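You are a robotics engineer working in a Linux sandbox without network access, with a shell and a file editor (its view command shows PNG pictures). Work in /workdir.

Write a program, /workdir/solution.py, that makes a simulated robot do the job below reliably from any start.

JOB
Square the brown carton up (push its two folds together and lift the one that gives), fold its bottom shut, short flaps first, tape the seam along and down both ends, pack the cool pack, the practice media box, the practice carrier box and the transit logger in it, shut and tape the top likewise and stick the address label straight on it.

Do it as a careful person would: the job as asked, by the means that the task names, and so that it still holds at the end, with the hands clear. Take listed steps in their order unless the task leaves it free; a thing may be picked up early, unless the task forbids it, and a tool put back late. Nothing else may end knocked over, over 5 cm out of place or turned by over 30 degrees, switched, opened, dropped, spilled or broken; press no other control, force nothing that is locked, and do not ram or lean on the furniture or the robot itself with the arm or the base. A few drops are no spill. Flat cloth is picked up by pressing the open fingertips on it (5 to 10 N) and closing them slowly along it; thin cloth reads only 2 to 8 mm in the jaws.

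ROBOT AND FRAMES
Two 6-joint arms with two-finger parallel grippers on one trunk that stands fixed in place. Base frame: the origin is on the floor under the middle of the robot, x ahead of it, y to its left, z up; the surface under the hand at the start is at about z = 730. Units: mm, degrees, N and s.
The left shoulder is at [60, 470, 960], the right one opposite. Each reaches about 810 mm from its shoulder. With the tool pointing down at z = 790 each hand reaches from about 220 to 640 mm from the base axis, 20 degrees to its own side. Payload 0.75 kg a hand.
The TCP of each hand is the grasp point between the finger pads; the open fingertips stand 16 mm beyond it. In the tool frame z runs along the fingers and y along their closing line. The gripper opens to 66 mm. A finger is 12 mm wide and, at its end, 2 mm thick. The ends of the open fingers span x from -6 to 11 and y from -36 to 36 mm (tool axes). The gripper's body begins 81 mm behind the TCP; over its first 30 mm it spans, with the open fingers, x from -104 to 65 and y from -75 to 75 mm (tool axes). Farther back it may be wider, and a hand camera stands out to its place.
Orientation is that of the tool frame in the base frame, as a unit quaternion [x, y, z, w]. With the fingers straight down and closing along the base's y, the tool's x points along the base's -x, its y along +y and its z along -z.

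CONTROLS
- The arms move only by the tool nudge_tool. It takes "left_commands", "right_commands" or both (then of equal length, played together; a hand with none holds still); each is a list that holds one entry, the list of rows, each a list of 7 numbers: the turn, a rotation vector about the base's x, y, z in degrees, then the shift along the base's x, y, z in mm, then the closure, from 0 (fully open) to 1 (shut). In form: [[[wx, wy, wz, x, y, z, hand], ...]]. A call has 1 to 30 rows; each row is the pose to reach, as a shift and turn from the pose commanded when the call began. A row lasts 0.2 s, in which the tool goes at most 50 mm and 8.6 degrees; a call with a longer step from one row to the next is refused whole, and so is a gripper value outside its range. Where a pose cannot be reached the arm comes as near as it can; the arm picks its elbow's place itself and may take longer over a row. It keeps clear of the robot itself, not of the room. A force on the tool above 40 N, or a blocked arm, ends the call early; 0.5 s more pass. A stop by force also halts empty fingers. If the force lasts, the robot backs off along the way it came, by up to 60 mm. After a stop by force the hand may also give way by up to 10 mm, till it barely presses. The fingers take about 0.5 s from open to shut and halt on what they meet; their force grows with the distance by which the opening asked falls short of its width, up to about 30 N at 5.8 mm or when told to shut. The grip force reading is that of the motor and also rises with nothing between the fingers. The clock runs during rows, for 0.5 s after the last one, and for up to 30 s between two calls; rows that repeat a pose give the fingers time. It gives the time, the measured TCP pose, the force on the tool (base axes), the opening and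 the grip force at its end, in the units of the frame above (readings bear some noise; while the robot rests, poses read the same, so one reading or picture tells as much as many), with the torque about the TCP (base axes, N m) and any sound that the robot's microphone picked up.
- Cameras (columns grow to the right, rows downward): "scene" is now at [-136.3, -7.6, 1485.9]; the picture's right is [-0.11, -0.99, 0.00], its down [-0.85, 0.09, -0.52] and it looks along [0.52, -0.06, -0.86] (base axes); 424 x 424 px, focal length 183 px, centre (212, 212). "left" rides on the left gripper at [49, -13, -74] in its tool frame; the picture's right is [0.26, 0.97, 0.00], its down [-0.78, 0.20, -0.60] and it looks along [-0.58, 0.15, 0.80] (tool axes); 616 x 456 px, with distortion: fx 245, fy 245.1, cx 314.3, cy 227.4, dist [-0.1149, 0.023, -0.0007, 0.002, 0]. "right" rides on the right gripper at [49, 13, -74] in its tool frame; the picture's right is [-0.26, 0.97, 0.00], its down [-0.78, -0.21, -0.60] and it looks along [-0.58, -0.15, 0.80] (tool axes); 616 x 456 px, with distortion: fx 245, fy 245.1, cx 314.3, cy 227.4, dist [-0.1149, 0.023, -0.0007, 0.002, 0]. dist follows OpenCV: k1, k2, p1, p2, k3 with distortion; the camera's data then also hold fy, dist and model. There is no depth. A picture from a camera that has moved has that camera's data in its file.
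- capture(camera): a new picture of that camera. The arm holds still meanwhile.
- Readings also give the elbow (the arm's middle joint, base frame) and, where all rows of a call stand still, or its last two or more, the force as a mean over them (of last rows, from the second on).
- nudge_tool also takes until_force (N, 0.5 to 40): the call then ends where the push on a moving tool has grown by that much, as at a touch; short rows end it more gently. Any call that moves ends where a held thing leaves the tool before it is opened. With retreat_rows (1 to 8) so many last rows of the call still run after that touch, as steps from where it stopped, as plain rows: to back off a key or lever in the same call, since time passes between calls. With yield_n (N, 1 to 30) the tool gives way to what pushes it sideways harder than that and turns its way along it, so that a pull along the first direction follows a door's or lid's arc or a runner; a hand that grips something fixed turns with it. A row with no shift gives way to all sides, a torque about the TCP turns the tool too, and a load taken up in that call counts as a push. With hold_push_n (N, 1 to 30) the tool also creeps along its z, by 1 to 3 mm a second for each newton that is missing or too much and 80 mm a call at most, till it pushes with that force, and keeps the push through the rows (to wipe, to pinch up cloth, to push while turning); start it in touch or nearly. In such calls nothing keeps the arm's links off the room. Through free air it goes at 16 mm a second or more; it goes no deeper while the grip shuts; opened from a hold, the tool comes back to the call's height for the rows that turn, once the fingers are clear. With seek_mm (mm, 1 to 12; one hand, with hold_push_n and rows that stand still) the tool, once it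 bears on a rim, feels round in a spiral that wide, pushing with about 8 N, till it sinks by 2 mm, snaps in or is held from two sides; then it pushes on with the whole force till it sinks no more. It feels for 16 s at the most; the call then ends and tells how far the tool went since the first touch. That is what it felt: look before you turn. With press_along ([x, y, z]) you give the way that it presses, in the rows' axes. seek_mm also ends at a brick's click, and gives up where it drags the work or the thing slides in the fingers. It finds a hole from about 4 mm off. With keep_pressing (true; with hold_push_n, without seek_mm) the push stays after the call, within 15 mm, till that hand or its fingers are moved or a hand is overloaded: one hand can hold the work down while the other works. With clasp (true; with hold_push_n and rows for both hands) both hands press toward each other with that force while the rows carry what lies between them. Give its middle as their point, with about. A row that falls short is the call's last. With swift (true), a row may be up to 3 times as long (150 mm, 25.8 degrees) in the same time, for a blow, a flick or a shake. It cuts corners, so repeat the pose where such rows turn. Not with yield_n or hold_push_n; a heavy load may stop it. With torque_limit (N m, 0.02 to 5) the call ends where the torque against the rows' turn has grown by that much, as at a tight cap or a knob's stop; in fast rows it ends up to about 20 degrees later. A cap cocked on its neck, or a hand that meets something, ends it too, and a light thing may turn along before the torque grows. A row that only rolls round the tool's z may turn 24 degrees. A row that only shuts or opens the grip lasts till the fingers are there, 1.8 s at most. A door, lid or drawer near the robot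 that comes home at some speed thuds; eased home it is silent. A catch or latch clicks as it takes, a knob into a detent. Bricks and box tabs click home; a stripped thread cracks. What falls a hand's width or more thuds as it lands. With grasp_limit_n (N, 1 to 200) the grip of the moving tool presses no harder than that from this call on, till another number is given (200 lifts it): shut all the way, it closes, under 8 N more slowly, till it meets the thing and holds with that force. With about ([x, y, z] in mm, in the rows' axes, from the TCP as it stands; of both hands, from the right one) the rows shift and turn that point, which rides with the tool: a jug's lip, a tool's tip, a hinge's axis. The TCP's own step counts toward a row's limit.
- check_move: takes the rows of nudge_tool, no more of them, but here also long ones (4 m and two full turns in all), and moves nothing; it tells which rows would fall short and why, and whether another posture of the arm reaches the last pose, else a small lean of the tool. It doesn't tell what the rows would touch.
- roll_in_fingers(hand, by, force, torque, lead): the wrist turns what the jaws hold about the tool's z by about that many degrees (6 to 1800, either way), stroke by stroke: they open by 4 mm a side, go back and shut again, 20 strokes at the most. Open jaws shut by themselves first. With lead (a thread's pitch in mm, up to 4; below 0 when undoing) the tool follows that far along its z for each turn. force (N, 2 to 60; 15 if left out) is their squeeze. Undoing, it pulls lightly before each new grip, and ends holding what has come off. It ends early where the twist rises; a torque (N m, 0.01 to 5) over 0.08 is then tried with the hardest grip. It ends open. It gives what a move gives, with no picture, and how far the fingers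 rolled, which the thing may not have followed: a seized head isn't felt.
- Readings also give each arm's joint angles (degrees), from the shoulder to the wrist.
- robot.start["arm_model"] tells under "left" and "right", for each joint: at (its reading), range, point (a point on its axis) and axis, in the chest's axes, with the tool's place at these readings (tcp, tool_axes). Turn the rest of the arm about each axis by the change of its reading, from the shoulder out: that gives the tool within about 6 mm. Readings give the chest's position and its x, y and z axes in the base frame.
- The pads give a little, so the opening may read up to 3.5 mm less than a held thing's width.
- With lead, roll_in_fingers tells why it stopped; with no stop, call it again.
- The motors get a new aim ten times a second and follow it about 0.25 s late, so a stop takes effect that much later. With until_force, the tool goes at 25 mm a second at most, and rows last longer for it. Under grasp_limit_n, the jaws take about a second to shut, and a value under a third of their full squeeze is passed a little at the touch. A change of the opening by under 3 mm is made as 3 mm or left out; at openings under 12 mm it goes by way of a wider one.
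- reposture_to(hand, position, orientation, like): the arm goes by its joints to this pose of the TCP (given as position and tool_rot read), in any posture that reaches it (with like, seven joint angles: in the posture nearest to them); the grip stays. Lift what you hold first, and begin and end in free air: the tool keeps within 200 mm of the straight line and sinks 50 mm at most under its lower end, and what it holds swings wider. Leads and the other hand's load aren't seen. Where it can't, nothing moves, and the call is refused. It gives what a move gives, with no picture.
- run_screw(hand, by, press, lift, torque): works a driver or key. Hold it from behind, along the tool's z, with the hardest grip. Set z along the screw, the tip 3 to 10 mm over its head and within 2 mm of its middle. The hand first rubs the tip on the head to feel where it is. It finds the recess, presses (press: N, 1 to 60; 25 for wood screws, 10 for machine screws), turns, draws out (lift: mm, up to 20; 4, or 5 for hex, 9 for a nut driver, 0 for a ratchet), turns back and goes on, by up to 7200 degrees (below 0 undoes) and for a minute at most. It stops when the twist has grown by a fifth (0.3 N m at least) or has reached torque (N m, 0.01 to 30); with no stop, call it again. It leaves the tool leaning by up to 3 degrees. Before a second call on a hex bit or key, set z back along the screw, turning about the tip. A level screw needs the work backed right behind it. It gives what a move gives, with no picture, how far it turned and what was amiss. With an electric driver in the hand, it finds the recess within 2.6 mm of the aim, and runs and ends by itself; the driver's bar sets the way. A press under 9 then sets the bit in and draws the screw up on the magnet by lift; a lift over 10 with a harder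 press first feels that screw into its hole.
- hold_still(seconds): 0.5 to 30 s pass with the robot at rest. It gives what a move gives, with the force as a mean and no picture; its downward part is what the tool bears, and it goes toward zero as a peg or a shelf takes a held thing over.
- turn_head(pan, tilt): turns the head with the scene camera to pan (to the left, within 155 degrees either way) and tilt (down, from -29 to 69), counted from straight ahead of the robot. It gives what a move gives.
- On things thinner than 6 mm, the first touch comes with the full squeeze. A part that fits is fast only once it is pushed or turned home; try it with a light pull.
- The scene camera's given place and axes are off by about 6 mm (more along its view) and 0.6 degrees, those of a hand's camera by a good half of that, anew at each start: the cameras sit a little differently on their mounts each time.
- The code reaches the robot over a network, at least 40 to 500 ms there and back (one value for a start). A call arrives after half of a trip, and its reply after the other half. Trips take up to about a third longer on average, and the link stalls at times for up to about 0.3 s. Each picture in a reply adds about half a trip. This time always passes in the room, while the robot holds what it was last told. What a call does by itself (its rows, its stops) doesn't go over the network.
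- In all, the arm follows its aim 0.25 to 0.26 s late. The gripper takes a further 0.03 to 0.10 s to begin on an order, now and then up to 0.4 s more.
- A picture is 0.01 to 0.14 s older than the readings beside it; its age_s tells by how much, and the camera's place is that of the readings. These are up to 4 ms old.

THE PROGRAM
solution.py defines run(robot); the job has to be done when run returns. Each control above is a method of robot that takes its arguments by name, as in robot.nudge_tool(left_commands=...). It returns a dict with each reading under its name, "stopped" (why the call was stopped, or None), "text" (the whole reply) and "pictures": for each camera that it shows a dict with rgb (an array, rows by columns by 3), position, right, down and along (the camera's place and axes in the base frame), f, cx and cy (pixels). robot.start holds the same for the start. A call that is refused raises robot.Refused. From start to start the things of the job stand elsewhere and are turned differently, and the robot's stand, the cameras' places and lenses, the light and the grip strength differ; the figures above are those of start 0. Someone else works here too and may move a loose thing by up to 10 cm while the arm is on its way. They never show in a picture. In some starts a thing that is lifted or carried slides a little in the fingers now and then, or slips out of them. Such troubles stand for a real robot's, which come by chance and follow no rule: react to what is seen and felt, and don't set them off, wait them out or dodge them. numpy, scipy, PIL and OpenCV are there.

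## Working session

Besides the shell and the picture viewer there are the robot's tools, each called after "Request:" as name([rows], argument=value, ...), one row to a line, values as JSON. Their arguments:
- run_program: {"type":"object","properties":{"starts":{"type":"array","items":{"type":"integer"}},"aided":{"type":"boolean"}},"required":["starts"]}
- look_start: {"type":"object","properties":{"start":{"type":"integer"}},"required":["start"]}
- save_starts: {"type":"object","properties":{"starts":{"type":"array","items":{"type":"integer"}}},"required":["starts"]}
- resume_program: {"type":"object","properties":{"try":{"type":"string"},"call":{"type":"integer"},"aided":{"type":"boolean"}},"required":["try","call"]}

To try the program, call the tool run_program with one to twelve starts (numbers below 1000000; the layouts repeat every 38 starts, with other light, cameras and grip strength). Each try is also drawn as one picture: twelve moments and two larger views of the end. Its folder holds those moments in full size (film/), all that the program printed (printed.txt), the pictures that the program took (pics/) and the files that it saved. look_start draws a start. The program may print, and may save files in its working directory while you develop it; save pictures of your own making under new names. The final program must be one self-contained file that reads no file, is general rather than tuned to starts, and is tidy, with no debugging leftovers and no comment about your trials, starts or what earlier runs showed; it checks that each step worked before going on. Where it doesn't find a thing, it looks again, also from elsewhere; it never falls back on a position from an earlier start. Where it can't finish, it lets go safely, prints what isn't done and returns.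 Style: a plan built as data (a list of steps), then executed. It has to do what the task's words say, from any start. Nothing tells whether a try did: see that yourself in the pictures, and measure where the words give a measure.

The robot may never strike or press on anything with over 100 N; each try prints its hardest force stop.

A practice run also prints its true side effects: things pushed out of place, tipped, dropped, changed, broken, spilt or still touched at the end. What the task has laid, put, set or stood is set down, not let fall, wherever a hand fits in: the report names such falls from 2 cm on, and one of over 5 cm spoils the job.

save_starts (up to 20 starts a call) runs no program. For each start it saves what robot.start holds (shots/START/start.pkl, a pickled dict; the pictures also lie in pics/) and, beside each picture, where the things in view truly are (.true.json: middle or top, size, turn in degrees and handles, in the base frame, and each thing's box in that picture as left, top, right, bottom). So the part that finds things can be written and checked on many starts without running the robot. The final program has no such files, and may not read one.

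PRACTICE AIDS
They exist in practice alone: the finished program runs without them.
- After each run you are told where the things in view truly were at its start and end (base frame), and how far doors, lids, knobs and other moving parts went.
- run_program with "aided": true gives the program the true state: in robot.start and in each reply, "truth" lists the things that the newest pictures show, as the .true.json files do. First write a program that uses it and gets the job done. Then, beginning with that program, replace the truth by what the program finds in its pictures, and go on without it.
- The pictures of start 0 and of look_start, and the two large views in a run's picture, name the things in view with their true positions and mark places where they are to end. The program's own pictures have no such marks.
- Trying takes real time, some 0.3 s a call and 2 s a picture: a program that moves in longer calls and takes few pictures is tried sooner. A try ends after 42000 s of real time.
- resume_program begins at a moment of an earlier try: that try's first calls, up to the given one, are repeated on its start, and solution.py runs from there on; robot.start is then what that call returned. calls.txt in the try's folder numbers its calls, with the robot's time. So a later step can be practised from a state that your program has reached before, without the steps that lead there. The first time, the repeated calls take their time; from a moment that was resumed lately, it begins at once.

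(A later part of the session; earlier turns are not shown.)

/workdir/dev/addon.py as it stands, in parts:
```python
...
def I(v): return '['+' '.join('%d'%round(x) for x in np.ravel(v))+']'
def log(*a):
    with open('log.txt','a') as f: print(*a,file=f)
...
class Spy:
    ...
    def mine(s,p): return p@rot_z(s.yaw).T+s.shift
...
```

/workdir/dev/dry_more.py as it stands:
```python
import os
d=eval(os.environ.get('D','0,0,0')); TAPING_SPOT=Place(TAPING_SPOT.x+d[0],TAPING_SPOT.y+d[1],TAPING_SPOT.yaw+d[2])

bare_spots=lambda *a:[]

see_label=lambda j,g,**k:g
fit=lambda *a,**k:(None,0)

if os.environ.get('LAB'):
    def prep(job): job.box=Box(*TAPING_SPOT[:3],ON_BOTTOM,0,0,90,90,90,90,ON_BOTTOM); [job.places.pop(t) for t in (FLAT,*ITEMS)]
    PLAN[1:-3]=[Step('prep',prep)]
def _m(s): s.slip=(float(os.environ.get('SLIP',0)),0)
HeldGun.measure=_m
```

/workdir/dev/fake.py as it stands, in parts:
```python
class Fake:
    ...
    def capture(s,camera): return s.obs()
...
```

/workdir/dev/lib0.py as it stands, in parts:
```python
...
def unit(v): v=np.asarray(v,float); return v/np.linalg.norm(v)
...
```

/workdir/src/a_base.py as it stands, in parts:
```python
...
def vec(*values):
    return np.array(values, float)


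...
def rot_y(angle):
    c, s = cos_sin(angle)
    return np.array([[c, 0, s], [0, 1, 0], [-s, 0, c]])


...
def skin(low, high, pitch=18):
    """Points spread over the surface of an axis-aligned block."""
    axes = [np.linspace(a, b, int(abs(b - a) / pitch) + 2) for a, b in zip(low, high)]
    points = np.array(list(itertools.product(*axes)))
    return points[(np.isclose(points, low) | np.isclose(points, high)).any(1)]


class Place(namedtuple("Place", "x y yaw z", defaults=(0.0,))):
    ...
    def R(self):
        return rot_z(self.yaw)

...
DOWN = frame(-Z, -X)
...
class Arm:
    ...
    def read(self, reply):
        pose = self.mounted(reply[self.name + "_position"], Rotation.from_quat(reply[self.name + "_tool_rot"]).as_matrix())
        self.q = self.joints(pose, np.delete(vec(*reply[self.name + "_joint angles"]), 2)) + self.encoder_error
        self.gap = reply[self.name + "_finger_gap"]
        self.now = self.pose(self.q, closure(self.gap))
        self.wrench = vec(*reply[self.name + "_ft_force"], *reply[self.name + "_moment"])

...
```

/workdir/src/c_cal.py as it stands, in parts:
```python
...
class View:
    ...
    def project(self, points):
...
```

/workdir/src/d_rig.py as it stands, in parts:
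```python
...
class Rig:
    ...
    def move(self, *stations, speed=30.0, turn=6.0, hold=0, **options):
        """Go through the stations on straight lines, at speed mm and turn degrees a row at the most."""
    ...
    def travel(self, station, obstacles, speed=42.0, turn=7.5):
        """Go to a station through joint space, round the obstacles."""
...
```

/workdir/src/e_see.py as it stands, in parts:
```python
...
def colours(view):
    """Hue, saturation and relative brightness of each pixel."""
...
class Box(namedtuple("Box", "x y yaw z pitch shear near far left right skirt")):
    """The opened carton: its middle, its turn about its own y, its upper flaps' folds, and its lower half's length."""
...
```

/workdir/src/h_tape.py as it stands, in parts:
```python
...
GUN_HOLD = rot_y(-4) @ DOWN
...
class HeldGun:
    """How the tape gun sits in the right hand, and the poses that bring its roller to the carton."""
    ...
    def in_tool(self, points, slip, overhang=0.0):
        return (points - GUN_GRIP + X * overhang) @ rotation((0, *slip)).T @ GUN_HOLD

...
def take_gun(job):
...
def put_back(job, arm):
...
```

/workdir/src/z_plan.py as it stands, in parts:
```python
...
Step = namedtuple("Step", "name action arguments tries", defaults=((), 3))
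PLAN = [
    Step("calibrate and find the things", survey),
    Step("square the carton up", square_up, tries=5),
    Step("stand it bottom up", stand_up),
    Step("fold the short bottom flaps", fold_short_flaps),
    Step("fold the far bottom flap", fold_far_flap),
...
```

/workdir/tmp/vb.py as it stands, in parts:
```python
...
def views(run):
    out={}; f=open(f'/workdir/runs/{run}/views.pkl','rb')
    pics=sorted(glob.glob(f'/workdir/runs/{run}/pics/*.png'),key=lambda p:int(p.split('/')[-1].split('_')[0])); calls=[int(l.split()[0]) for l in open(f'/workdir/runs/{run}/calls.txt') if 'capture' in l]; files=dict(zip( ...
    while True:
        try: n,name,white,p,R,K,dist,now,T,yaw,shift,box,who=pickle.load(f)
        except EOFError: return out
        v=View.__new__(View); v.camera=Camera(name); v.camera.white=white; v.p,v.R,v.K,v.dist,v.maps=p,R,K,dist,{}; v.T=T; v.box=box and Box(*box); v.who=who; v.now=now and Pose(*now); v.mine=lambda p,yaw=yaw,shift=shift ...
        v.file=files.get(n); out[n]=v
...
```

```bash
cd /workdir && cat src/mk.py; ls dev/x_*; cat dev/dry.py; grep -h "^frame" runs/096_start{4,9,11}/log.txt | cut -c1-160; grep -h "find tape gun" runs/096_start*/log.txt | awk '{print $4,$5,$6}' | sort -u | tr '\n' ' ' | cut -c1-900
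```

```text
"""mk.py final | mk.py dev [LAST=n] [TRIES=n] [WATCH=a,b] [CK=runs/NNN_startS/ckI.pkl] [FIRST=name] [EXTRA=file]"""
import sys,glob,base64,zlib,pickle
s=''.join(open(f).read() for f in sorted(glob.glob('/workdir/src/[a-z]_*.py')))
if sys.argv[1]=='dev':
    o=dict(a.split('=') for a in sys.argv[2:]); st=None
    if 'CK' in o: raw=open(o['CK'],'rb').read(); st=base64.b64encode(zlib.compress(raw)); print('resume',pickle.loads(raw)[:2])
    s+=open('/workdir/dev/addon.py').read()+f"LAST={o.get('LAST',99)}; TRIES={o.get('TRIES',9)}; WATCH={o.get('WATCH','').split(',')}; FIRST={o.get('FIRST')!r}; STATE={st!r}\n"
    if 'EXTRA' in o: s+=open(o['EXTRA']).read()
compile(s,'s','exec'); open('/workdir/solution.py','w').write(s)
dev/x_buckle.py
dev/x_label.py
import inspect as INS
import glob,sys,json,collections
for f in sorted(glob.glob('/workdir/src/[a-z]_*.py')): exec(compile(open(f).read().replace('[1] < 12.5','[1] < -13'),f,'exec'))
np.set_printoptions(precision=1,suppress=True,linewidth=200)
def layout(s):
    T={}
    for f in sorted(glob.glob(f'/workdir/shots/{s}/pics/*.true.json')):
        for t in json.load(open(f))['things']: T.setdefault(t['name'],t)
    P=lambda n,d=0:Place(*T[n]['centre'][:2],T[n]['yaw']+d); g=T.get('blue tape gun',dict(handles=[[395,-366]],yaw=5)); t=T['brown carton inside']
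    out={i:P(i.name) for i in ITEMS}; out[GUN]=Place(*g['handles'][0][:2],g['yaw']); out[LABEL]=P('address label',90)
    out[FLAT]=Place(*Place(*t['top'][:2],t['yaw']+90).world((45,0,0))[:2],t['yaw']+90); return out
class Dry(Rig):
    def __init__(s):
        s.left,s.right=s.arms=Arm('left'),Arm('right'); s.heard='rip '*30+'snap'
        for a in s.arms:
            a.q=a.joints(camera_at(a,*np.array(LOOKOUTS[a.name][0]),Y*a.side)); a.now=a.pose(a.q,0); a.start_afresh(0); a.aim=a.q; a.gap=66
    def play(s,track,**k):
        st=[f for f in INS.stack(0)[1:] if '/src/' in f.filename and f.filename[13]>'e' and f.function not in('travel','approach','park','<lambda>')][0]; line=f'{st.function}:{st.lineno}'
        CLOCK[0]+=len(track)*.2+.9
        for row in track:
            pts={a:a.surface(a.pose(a.q,a.now.grip)) for a in s.arms}
            for a,(aim,(q,pose)) in row.items():
                def note(k,v,lim):
                    if v<lim: e=W[line,a.name[0],k]; e[START]=min(e.get(START,999),round(v))
                note('margin',min(a.margin(q),a.margin(aim)),3); note('step',-abs(q-a.q).max(),-16); note('q5',q[4],10); len(a.carried)>20 and st.function in('take_gun','put_back','tape_seam') and a.surface(a.now)[:,2].min()>760 and note('level',100*a.now.R[2,2],-64)
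                a.q=q; a.now=a.pose(q,pose.grip); P=pts[a]=a.surface(a.now); n=len(hand_points(0)); body=P[60:n]
                note('plate',STAND_PLATE.gap(P[:n]),24); note('table',TABLE_TOP.gap(body),10); note('leaflet',LEAFLET_ZONE.gap(P),0)
                for t,p in JOB.places.items():
                    if t is not FLAT and not (pose.grip==1 and st.function in('pick','take_gun') and not len(a.carried)): note(t.name.split()[-2],min(b.gap(P) for b in t.blocks(p)),3)
                if JOB.box and st.function not in('stand_up','turn_over','slide_box','square_up','fold_short_flaps','fold_far_flap') or JOB.box and 'travel' in [f.function for f in INS.stack(0)[1:3]]:
                    F=JOB.box.faces(); g=np.linspace(0,1,14)[:,None,None]; E=np.concatenate([(F[:,0]*(1-g)+F[:,1]*g)*(1-h)+(F[:,3]*(1-g)+F[:,2]*g)*h for h in np.linspace(0,1,7)]).reshape(-1,3)
                    from scipy.spatial import cKDTree
                    note('box',cKDTree(JOB.box.middle.world(E)).query(P if 'travel' in [f.function for f in INS.stack(0)[1:3]] else body)[0].min(),7)
            note('hands',np.linalg.norm(pts[s.left][::3,None]-pts[s.right][:n:3],axis=2).min(),28)
cmd=Arm.command
Arm.command=lambda s,q,pose:(cmd(s,q,pose)[0],(q,pose))
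Job.find=lambda s,t,*a,**k:s.places[t]
def see(s,**k):
    if INS.stack(0)[1].function=='spread_flaps': s.box=s.box._replace(near=-15,far=-15)
    return s.box
Job.see_box=see
Dry.look=lambda s,*a:[]
Box.fitted=lambda s,*a,**k:(JOB.box,1)
HeldGun.measure=check_hold=lambda *a:None
Rig=lambda robot:Dry()
W=collections.defaultdict(dict)
try: exec(open('/workdir/dev/dry_more.py').read())
except FileNotFoundError: pass
for START in eval(sys.argv[1]):
    JOB=job=Job(None); job.places=layout(START); CLOCK=[0]; choose_spots(job)
    try:
        for step in eval('PLAN['+(sys.argv[2] if len(sys.argv)>2 else '1:')+']'): step.action(job,*step.arguments)
    except Trouble as t: print(START,step.name,t)
    print(START,round(CLOCK[0]),end='; ')
print()
for k,v in W.items(): print(*k,' '.join('%d:%d'%e for e in sorted(v.items(),key=lambda e:e[1])[:4]),'n%d'%len(v))
frame -1.357276981147205 [9.4 0.4 0. ] flat carton[368 -76 23][-1 -1] tape gun[362 -459 -2][3 0] dress label[391 -634 33][-2 0] cool pack[547 196 165][1 -1] e m
frame 0.08352605553356571 [ 6.  -1.5  0. ] flat carton[440 -32 -30][-1 0] tape gun[403 -419 24][1 2] dress label[425 -578 -23][-1 0] cool pack[325 210 97][0 2] 
frame 0.3205922181858579 [ 4.7 -3.1  0. ] flat carton[480 40 -10][-2 -1] tape gun[363 -374 10][2 1] dress label[382 -486 0][-1 0] cool pack[557 250 230][2 0] e 
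[337 -380 19] [337 -380 20] [338 -379 19] [340 -380 20] [341 -380 20] [345 -358 4] [346 -395 7] [349 -357 3] [349 -395 7] [350 -357 3] [350 -397 7] [351 -397 7] [352 -397 8] [353 -396 8] [353 -397 8] [354 -426 10] [355 -423 10] [355 -426 10] [357 -423 10] [357 -454 -2] [358 -444 -6] [358 -454 -1] [359 -444 -6] [360 -460 -2] [361 -444 -6] [361 -460 0] [362 -376 11] [363 -460 0] [364 -375 10] [364 -444 -6] [364 -445 -6] [366 -444 -6] [369 -376 10] [371 -376 10] [404 -419 24] [405 -364 6] [405 -419 24] [406 -364 6] [406 -365 6] [407 -417 23] [408 -363 5] [408 -417 23] [409 -362 5] [409 -417 23] [410 -362 5] 
```

```bash
cd /workdir && cat > dev/x_twist.py <<'E'

def twist_test(job,z,tilt):
    global GUN_GRIP,GUN_HOLD
    GUN_GRIP=vec(46,0,z); GUN_HOLD=rot_y(-tilt)@DOWN
    rig,a=job.rig,job.rig.right
    def tell(tag):
        SPY.capture(camera='right'); t=SPY.T.get('blue tape gun')
        o,c=(SPY.mine(vec(*p)) for p in (t['handles'][0],t['centre'])); G=a.now.R@GUN_HOLD.T; w=np.degrees(np.cross(unit((93,17.5,0)),unit((c-o)@G)))
        log('X',z,tilt,tag,'w',w[1:],'gap %.1f'%a.gap,'grip %.0f'%rig.reply['right_grip_force'],'Mz %.2f'%(a.wrench[3:]@G[:,2]),'F',I(a.wrench[:3]),'q',I(a.q))
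    job.box=None
    gun=take_gun(job); tell('aloft')
    box=Box(450,-170,16,-41,0,0,90,90,90,90,0)
    def at(*p,**k):
        job.box=box; r=gun.at(*p,**k); job.box=None; return r
    job.travel(at(0,90,20),speed=14,turn=3.5); tell('hd20')
    rig.move(at(0,20,20),speed=12)
    for F in (2,5,8,11,14):
        rig.move(at(0,12-F,20,(0,-F)),speed=3,hold=2); tell(F)
    rig.move(at(0,90,20),speed=10); tell('up')
    put_back(job,a)
PLAN[1:]=[Step('t%d'%i,twist_test,v,1) for i,v in enumerate([(29,4),(20,4),(26,16),(24,26)])]
E
python3 src/mk.py dev CK=runs/096_start9/ck1.pkl FIRST=t0 EXTRA=dev/x_twist.py
```

```text
resume ('square the carton up', 26)
```

Request:
resume_program(try="096_start9", call=26, aided=true)

```text
start 9: the program ran to its end; ended at 417 s after 184 calls; force stops 0; side effects: none; picture: runs/097_start9/film.png
truly, at the start (base frame, mm): brown carton middle [435.0, -31.0, 732.0], turned -120.0 degrees; cool pack middle [320.0, 210.0, 742.0], turned -83.0 degrees; brown carton inside top [396.0, -8.0, 808.0], turned -120.0 degrees; practice media box middle [487.0, 405.0, 749.0], turned -81.0 degrees; practice carrier box middle [431.0, 213.0, 743.0], turned -57.0 degrees; transit logger middle [633.0, 275.0, 739.0], turned -65.0 degrees; address label middle [419.0, -577.0, 806.0], turned -114.0 degrees; brown carton back bottom flap middle [283.0, -116.0, 741.0], turned to 0.0 degrees (shut 90.0, open 0.0); brown carton back wall middle [360.0, -160.0, 741.0], turned to 178.0 degrees (shut 90.0, open 0.0); brown carton back top flap middle [437.0, -205.0, 741.0], turned to 0.0 degrees (shut 90.0, open 0.0); brown carton front bottom flap middle [358.0, 14.0, 732.0], turned to 0.0 degrees (shut 90.0, open 0.0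); brown carton left bottom flap middle [379.0, 42.0, 738.0], turned to 0.0 degrees (shut 90.0, open 0.0); brown carton left wall middle [453.0, 0.0, 738.0], turned to 2.0 degrees (shut 90.0, open 0.0); brown carton front top flap middle [512.0, -75.0, 732.0], turned to 0.0 degrees (shut 90.0, open 0.0); brown carton left top flap middle [526.0, -43.0, 738.0], turned to 0.0 degrees (shut 90.0, open 0.0); blue tape gun middle [473.0, -366.0, 759.0], turned 24.0 degrees
truly, at the end (base frame, mm): brown carton middle [435.0, -31.0, 732.0], turned -120.0 degrees; cool pack middle [320.0, 210.0, 742.0], turned -83.0 degrees; brown carton inside top [396.0, -8.0, 808.0], turned -120.0 degrees; practice media box middle [487.0, 405.0, 749.0], turned -81.0 degrees; practice carrier box middle [431.0, 213.0, 743.0], turned -57.0 degrees; transit logger middle [633.0, 275.0, 739.0], turned -65.0 degrees; address label middle [419.0, -577.0, 806.0], turned -114.0 degrees; blue tape gun middle [493.0, -360.0, 759.0], turned 25.0 degrees; brown carton right top flap middle [416.0, -233.0, 734.0], turned to -0.1 degrees (shut 90.0, open 0.0); label feeder middle [443.0, -588.0, 767.0], turned -114.0 degrees; brown carton back top flap middle [437.0, -205.0, 741.0], turned to 0.5 degrees (shut 90.0, open 0.0); brown carton back wall middle [360.0, -160.0, 741.0], turned to 178.0 degrees (shut 90.0, open 0.0); brown carton back bottom flap middle [283.0, -116.0, 741.0], turned to 0.0 degrees (shut 90.0, open 0.0); brown carton front top flap middle [512.0, -75.0, 732.0], turned to 0.0 degrees (shut 90.0, open 0.0); brown carton left top flap middle [526.0, -43.0, 738.0], turned to 0.0 degrees (shut 90.0, open 0.0); brown carton left wall middle [453.0, 0.0, 738.0], turned to 2.0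 degrees (shut 90.0, open 0.0)
truly, parts that move: brown carton back bottom flap turns from 90 (shut) to 0 (open) degrees: 0 at the start, 0 to 0 on the way, 0 at the end; brown carton back wall turns from 90 (shut) to 0 (open) degrees: 178 at the start, 178 to 178 on the way, 178 at the end; brown carton back top flap turns from 90 (shut) to 0 (open) degrees: 0 at the start, 0 to 0.5 on the way, 0.5 at the end; brown carton front bottom flap turns from 90 (shut) to 0 (open) degrees: 0 at the start, 0 to 0 on the way, -0 at the end; brown carton left bottom flap turns from 90 (shut) to 0 (open) degrees: 0 at the start, 0 to 0 on the way, 0 at the end; brown carton left wall turns from 90 (shut) to 0 (open) degrees: 2 at the start, 2 to 2 on the way, 2 at the end; brown carton front top flap turns from 90 (shut) to 0 (open) degrees: 0 at the start, 0 to 0 on the way, 0 at the end; brown carton left top flap turns from 90 (shut) to 0 (open) degrees: 0 at the start, 0 to 0 on the way, 0 at the end
```

```bash
cd /workdir && grep -E "^X|!!|  gun" runs/097_start9/log.txt | cut -c1-140
```

```text
  gun [ 1.2 -0.5] [0 -2 -4] T[-4 0 -1 0 0]
X 29 4 aloft w [ 6.7 -0.7] gap 21.8 grip 22 Mz 0.16 F [7 5 -8] q [32 0 118 -115 109 -26]
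X 29 4 hd20 w [ 6.  -1.1] gap 21.8 grip 23 Mz 0.03 F [0 0 -1] q [33 6 138 -160 53 9]
X 29 4 2 w [ 6.  -0.9] gap 21.8 grip 22 Mz -0.35 F [-2 -3 5] q [33 23 138 -163 70 17]
X 29 4 5 w [ 6.2 -4.2] gap 22.4 grip 23 Mz -0.57 F [1 1 6] q [33 24 138 -163 70 17]
X 29 4 8 w [ 6.7 -8. ] gap 23.2 grip 24 Mz -0.67 F [2 0 5] q [33 25 138 -163 71 17]
X 29 4 11 w [  6.1 -11.8] gap 24.4 grip 23 Mz -0.73 F [2 0 5] q [33 26 139 -163 71 17]
X 29 4 14 w [  6.2 -15.6] gap 25.6 grip 23 Mz -0.81 F [1 0 7] q [33 28 139 -164 71 17]
X 29 4 up w [ 6.7 -1.3] gap 21.8 grip 23 Mz 0.04 F [0 1 -10] q [33 6 138 -160 53 8]
  gun [-0.1  0.1] [0 0 0] T[-2 0 10 0 0]
X 20 4 aloft w [-1.1 -0.1] gap 21.6 grip 22 Mz 0.18 F [6 4 -6] q [32 -1 118 -115 108 -26]
X 20 4 hd20 w [-1.5 -0.5] gap 21.6 grip 23 Mz 0.01 F [0 -1 0] q [33 8 135 -160 52 9]
X 20 4 2 w [-1.8 -0.5] gap 21.6 grip 23 Mz -0.23 F [-2 -1 2] q [33 24 136 -164 68 16]
X 20 4 5 w [-2.5 -2.8] gap 21.6 grip 23 Mz -0.60 F [1 -1 6] q [33 25 136 -164 68 17]
X 20 4 8 w [-3.3 -6.4] gap 22.4 grip 23 Mz -0.76 F [2 1 6] q [33 26 136 -164 68 17]
X 20 4 11 w [ -4.9 -11. ] gap 24.0 grip 23 Mz -0.79 F [1 0 7] q [33 27 136 -164 69 17]
X 20 4 14 w [ -6.4 -14. ] gap 25.0 grip 23 Mz -0.90 F [2 0 6] q [33 28 136 -164 69 17]
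X 20 4 up w [-2.4 -1.4] gap 20.8 grip 23 Mz 0.13 F [1 1 -11] q [33 8 135 -160 52 8]
  gun [-0.1  1.5] [1 5 0] T[-2 0 4 0 0]
X 26 16 aloft w [ 9.1 -0.6] gap 21.8 grip 24 Mz 0.22 F [7 4 -6] q [32 0 117 -115 108 -26]
X 26 16 hd20 w [ 8.9 -0.7] gap 21.8 grip 23 Mz -0.04 F [-2 -1 -1] q [31 1 133 -163 31 8]
X 26 16 2 w [ 9.4 -0.4] gap 21.8 grip 23 Mz -0.32 F [-1 0 4] q [31 15 136 -168 48 17]
X 26 16 5 w [ 8.4 -2.4] gap 22.0 grip 24 Mz -0.55 F [0 -1 6] q [31 16 136 -168 49 17]
X 26 16 8 w [ 7.  -6.3] gap 23.2 grip 23 Mz -0.67 F [1 1 4] q [30 17 137 -169 49 17]
X 26 16 11 w [  6.6 -10.2] gap 24.4 grip 23 Mz -0.67 F [1 -1 5] q [30 18 137 -169 49 18]
X 26 16 14 w [  5.2 -15.6] gap 26.0 grip 23 Mz -0.85 F [2 1 6] q [30 20 137 -169 49 18]
X 26 16 up w [ 7.3 -1.1] gap 21.8 grip 22 Mz 0.10 F [1 1 -12] q [31 1 133 -162 31 8]
  gun [1.  0.9] [1 3 -3] T[-4 0 5 0 -1]
X 24 26 aloft w [ 6.  -0.5] gap 21.8 grip 23 Mz 0.16 F [0 -1 -1] q [32 0 118 -115 108 -25]
X 24 26 hd20 w [-1.6 -0.6] gap 21.8 grip 23 Mz 0.08 F [0 -1 0] q [28 -2 130 -172 14 15]
X 24 26 2 w [-1.2 -0.3] gap 21.8 grip 23 Mz -0.27 F [0 0 3] q [28 11 134 -176 31 21]
X 24 26 5 w [-0.1 -3.6] gap 22.0 grip 22 Mz -0.57 F [1 0 6] q [27 12 134 -177 32 22]
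X 24 26 8 w [-0.8 -7.3] gap 23.2 grip 23 Mz -0.71 F [2 -1 7] q [27 12 135 -176 33 22]
X 24 26 11 w [ -1.7 -12.3] gap 24.6 grip 23 Mz -0.77 F [2 0 7] q [27 13 135 -176 33 22]
X 24 26 14 w [ -4.1 -16.1] gap 26.0 grip 23 Mz -0.86 F [2 -1 6] q [27 14 135 -177 33 22]
X 24 26 up w [ 3.1 -1.1] gap 21.8 grip 23 Mz 0.04 F [2 1 -11] q [28 -2 129 -170 14 13]
```

```bash
cd /workdir; ls runs/097_start9/pics | grep right.png | tr '\n' ' ' | sed 's/_right.png//g'; cat tmp/vb.py; grep -n -B1 "^X 20 4" runs/097_start9/log.txt | cut -c1-30 | tr '\n' ' '
```

```text
037 040 044 046 053 056 059 062 064 067 069 072 091 094 099 102 109 112 115 117 120 122 124 126 144 147 151 153 159 162 166 168 170 172 174 177 195 198 203 206 212 215 218 221 223 225 227 229 import glob,pickle,sys
from PIL import Image
for f in sorted(glob.glob('/workdir/src/[a-z]_*.py')): exec(compile(open(f).read(),f,'exec'))
np.set_printoptions(precision=1,suppress=True,linewidth=200)
def I(v): return '['+' '.join('%d'%round(x) for x in np.ravel(v))+']'
def views(run):
    out={}; f=open(f'/workdir/runs/{run}/views.pkl','rb')
    pics=sorted(glob.glob(f'/workdir/runs/{run}/pics/*.png'),key=lambda p:int(p.split('/')[-1].split('_')[0])); calls=[int(l.split()[0]) for l in open(f'/workdir/runs/{run}/calls.txt') if 'capture' in l]; files=dict(zip(calls[::-1],pics[::-1]))
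    while True:
        try: n,name,white,p,R,K,dist,now,T,yaw,shift,box,who=pickle.load(f)
        except EOFError: return out
        v=View.__new__(View); v.camera=Camera(name); v.camera.white=white; v.p,v.R,v.K,v.dist,v.maps=p,R,K,dist,{}; v.T=T; v.box=box and Box(*box); v.who=who; v.now=now and Pose(*now); v.mine=lambda p,yaw=yaw,shift=shift:np.asarray(p,float)@rot_z(yaw).T+shift
        v.file=files.get(n); out[n]=v
def load(V,*ns):
    for n in ns: V[n].rgb=np.array(Image.open(V[n].file).convert('RGB'))
    return [V[n] for n in ns]
def draw(vs,faces,out='/workdir/tmp/m.png',scale=1):
    ims=[]
    for v in vs:
        im=v.rgb.copy()
        for F,col in zip(faces,[(255,0,0),(0,255,0),(0,0,255)]):
            for face in outline(F,8): cv2.polylines(im,[(v.project(face)*16).astype(np.int32)],True,col,1,cv2.LINE_AA,4)
        if v.camera.name!='scene': im=im[::-1,::-1]
        ims.append(np.pad(im,((0,456-len(im)),(0,0),(0,0))))
    Image.fromarray(cv2.resize(np.hstack(ims),None,fx=scale,fy=scale,interpolation=cv2.INTER_AREA)).save(out)
50-88 170 t take_gun:1538 l[35 51:X 20 4 aloft w [-1.1 -0.1]  52-90 177 t twist_test:1946 l[ 53:X 20 4 hd20 w [-1.5 -0.5] g -- 55-93 182 m twist_test:1949 l[ 56:X 20 4 2 w [-1.8 -0.5] gap  57-95 184 m twist_test:1949 l[ 58:X 20 4 5 w [-2.5 -2.8] gap  59-97 187 m twist_test:1949 l[ 60:X 20 4 8 w [-3.3 -6.4] gap  61-99 189 m twist_test:1949 l[ 62:X 20 4 11 w [ -4.9 -11. ] g 63-101 192 m twist_test:1949 l 64:X 20 4 14 w [ -6.4 -14. ] g 65-103 195 m twist_test:1950 l 66:X 20 4 up w [-2.4 -1.4] gap 
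```

```bash
cd /workdir && python3 -c "
from PIL import Image; import numpy as np
a=[np.array(Image.open(f'runs/097_start9/pics/{n}_right.png').convert('RGB'))[130:,100:520] for n in ('102','117')]
Image.fromarray(np.hstack(a)).resize((1260,489),Image.BICUBIC).save('tmp/m.png')"
```

```text
(no output)
```

View /workdir/tmp/m.png

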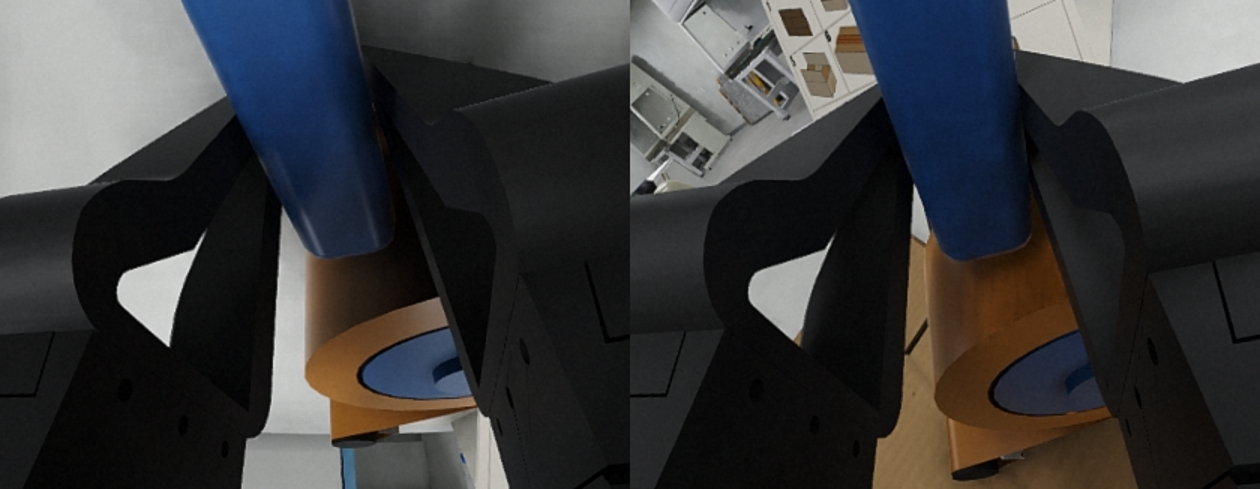

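```bash
cd /workdir && cat > tmp/r1.py <<'E'
exec(open('/workdir/tmp/vb.py').read())
import time
V=views('097_start9'); ns=[n for n,v in V.items() if v.camera.name=='right' and v.who[0]=='measure']; print(ns)
v0=V[ns[0]]; 
L=open('/workdir/runs/097_start9/log.txt').read().splitlines()
X_=[l for l in L if l.startswith('X') or l.startswith('  gun')]
pics=sorted(glob.glob('/workdir/runs/097_start9/pics/*right.png')); pics=[p for i,p in enumerate(pics) if i%12>=3]
for i,(p,l) in enumerate(zip(pics,X_)):
    z,t=[(29,4),(20,4),(26,16),(24,26)][i//9]; GUN_GRIP=vec(46,0,z); GUN_HOLD=rot_y(-t)@DOWN
    if i>=27: break
    v0.rgb=np.array(Image.open(p).convert('RGB')); v0.maps={}; level=colours(v0)[2]; t0=time.time()
    dark=1-level/(cv2.morphologyEx(level,cv2.MORPH_CLOSE,np.ones((21,1)))+0.03)
    slips=list(itertools.product(np.arange(-9,12,.25),np.arange(-10,6,.5)))
    face=vec(234,-33,54)+skin((-8,-9,0),(8,9,0),4)
    P=np.array([HeldGun.in_tool(None,face,s) for s in slips])@v0.now.R.T+v0.now.p
    sc=cv2.remap(dark,v0.project(P.reshape(-1,3)).reshape(len(slips),-1,2).astype(np.float32),None,cv2.INTER_LINEAR).mean(1)
    k=sc.argmax(); S=np.array(slips); far=(abs(S-S[k])>(2,6)).any(1)
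    print(p[-13:-10],slips[k],'%.2f %.2f'%(sc[k],sc[far].max()),S[far][sc[far].argmax()],l[:44],'%.2f'%(time.time()-t0))
E
python3 tmp/r1.py
```

```text
[38, 84, 128, 176]
046 (np.float64(0.5), np.float64(2.0)) 0.76 0.26 [-3.2  5.5]   gun [ 1.2 -0.5] [0 -2 -4] T[-4 0 -1 0 0] 0.06
053 (np.float64(7.25), np.float64(0.0)) 0.87 0.24 [5. 4.] X 29 4 aloft w [ 6.7 -0.7] gap 21.8 grip 22  0.04
056 (np.float64(6.5), np.float64(0.0)) 0.85 0.11 [10.2  5.5] X 29 4 hd20 w [ 6.  -1.1] gap 21.8 grip 23 M 0.04
059 (np.float64(6.5), np.float64(0.0)) 0.84 0.17 [4.2 3. ] X 29 4 2 w [ 6.  -0.9] gap 21.8 grip 22 Mz - 0.04
062 (np.float64(6.75), np.float64(-3.5)) 0.84 0.45 [7.2 3. ] X 29 4 5 w [ 6.2 -4.2] gap 22.4 grip 23 Mz - 0.04
064 (np.float64(7.0), np.float64(-7.5)) 0.84 0.49 [ 7.8 -1. ] X 29 4 8 w [ 6.7 -8. ] gap 23.2 grip 24 Mz - 0.04
067 (np.float64(7.5), np.float64(-10.0)) 0.79 0.48 [ 8.2 -3.5] X 29 4 11 w [  6.1 -11.8] gap 24.4 grip 23 M 0.04
069 (np.float64(8.25), np.float64(-10.0)) 0.59 0.34 [9.8 3.5] X 29 4 14 w [  6.2 -15.6] gap 25.6 grip 23 M 0.05
072 (np.float64(6.75), np.float64(-0.5)) 0.83 0.11 [ 6.8 -7. ] X 29 4 up w [ 6.7 -1.3] gap 21.8 grip 23 Mz  0.04
102 (np.float64(-0.5), np.float64(1.0)) 0.76 0.27 [-0.8 -5.5]   gun [-0.1  0.1] [0 0 0] T[-2 0 10 0 0] 0.04
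109 (np.float64(-4.0), np.float64(1.5)) 0.81 0.24 [11.   5.5] X 20 4 aloft w [-1.1 -0.1] gap 21.6 grip 22  0.04
112 (np.float64(-4.0), np.float64(1.5)) 0.79 0.23 [9.2 5.5] X 20 4 hd20 w [-1.5 -0.5] gap 21.6 grip 23 M 0.04
115 (np.float64(-4.25), np.float64(1.0)) 0.79 0.25 [7.5 5.5] X 20 4 2 w [-1.8 -0.5] gap 21.6 grip 23 Mz - 0.04
117 (np.float64(-5.25), np.float64(-1.0)) 0.80 0.42 [-4.   5.5] X 20 4 5 w [-2.5 -2.8] gap 21.6 grip 23 Mz - 0.05
120 (np.float64(-5.5), np.float64(-4.0)) 0.82 0.44 [-4.2  2.5] X 20 4 8 w [-3.3 -6.4] gap 22.4 grip 23 Mz - 0.04
122 (np.float64(-6.5), np.float64(-10.0)) 0.79 0.48 [-5.  -3.5] X 20 4 11 w [ -4.9 -11. ] gap 24.0 grip 23 M 0.05
124 (np.float64(-7.0), np.float64(-10.0)) 0.71 0.37 [4.5 5.5] X 20 4 14 w [ -6.4 -14. ] gap 25.0 grip 23 M 0.04
126 (np.float64(-5.25), np.float64(0.5)) 0.78 0.24 [8.  5.5] X 20 4 up w [-2.4 -1.4] gap 20.8 grip 23 Mz  0.04
153 (np.float64(-0.5), np.float64(0.5)) 0.74 0.27 [9.5 5.5]   gun [-0.1  1.5] [1 5 0] T[-2 0 4 0 0] 0.04
159 (np.float64(8.75), np.float64(0.0)) 0.77 0.31 [6.5 5.5] X 26 16 aloft w [ 9.1 -0.6] gap 21.8 grip 24 0.04
162 (np.float64(8.5), np.float64(0.0)) 0.76 0.22 [11.8  5.5] X 26 16 hd20 w [ 8.9 -0.7] gap 21.8 grip 23  0.04
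166 (np.float64(8.5), np.float64(0.5)) 0.76 0.28 [11.8  5.5] X 26 16 2 w [ 9.4 -0.4] gap 21.8 grip 23 Mz  0.04
168 (np.float64(8.25), np.float64(-2.0)) 0.78 0.46 [11.8  5.5] X 26 16 5 w [ 8.4 -2.4] gap 22.0 grip 24 Mz  0.04
170 (np.float64(8.0), np.float64(-6.0)) 0.81 0.46 [11.8  5.5] X 26 16 8 w [ 7.  -6.3] gap 23.2 grip 23 Mz  0.04
172 (np.float64(7.25), np.float64(-10.0)) 0.78 0.47 [11.   3.5] X 26 16 11 w [  6.6 -10.2] gap 24.4 grip 23  0.04
174 (np.float64(6.75), np.float64(-10.0)) 0.52 0.49 [10.5  0. ] X 26 16 14 w [  5.2 -15.6] gap 26.0 grip 23  0.04
177 (np.float64(7.25), np.float64(-1.0)) 0.77 0.41 [11.8  4.5] X 26 16 up w [ 7.3 -1.1] gap 21.8 grip 22 Mz 0.04
```

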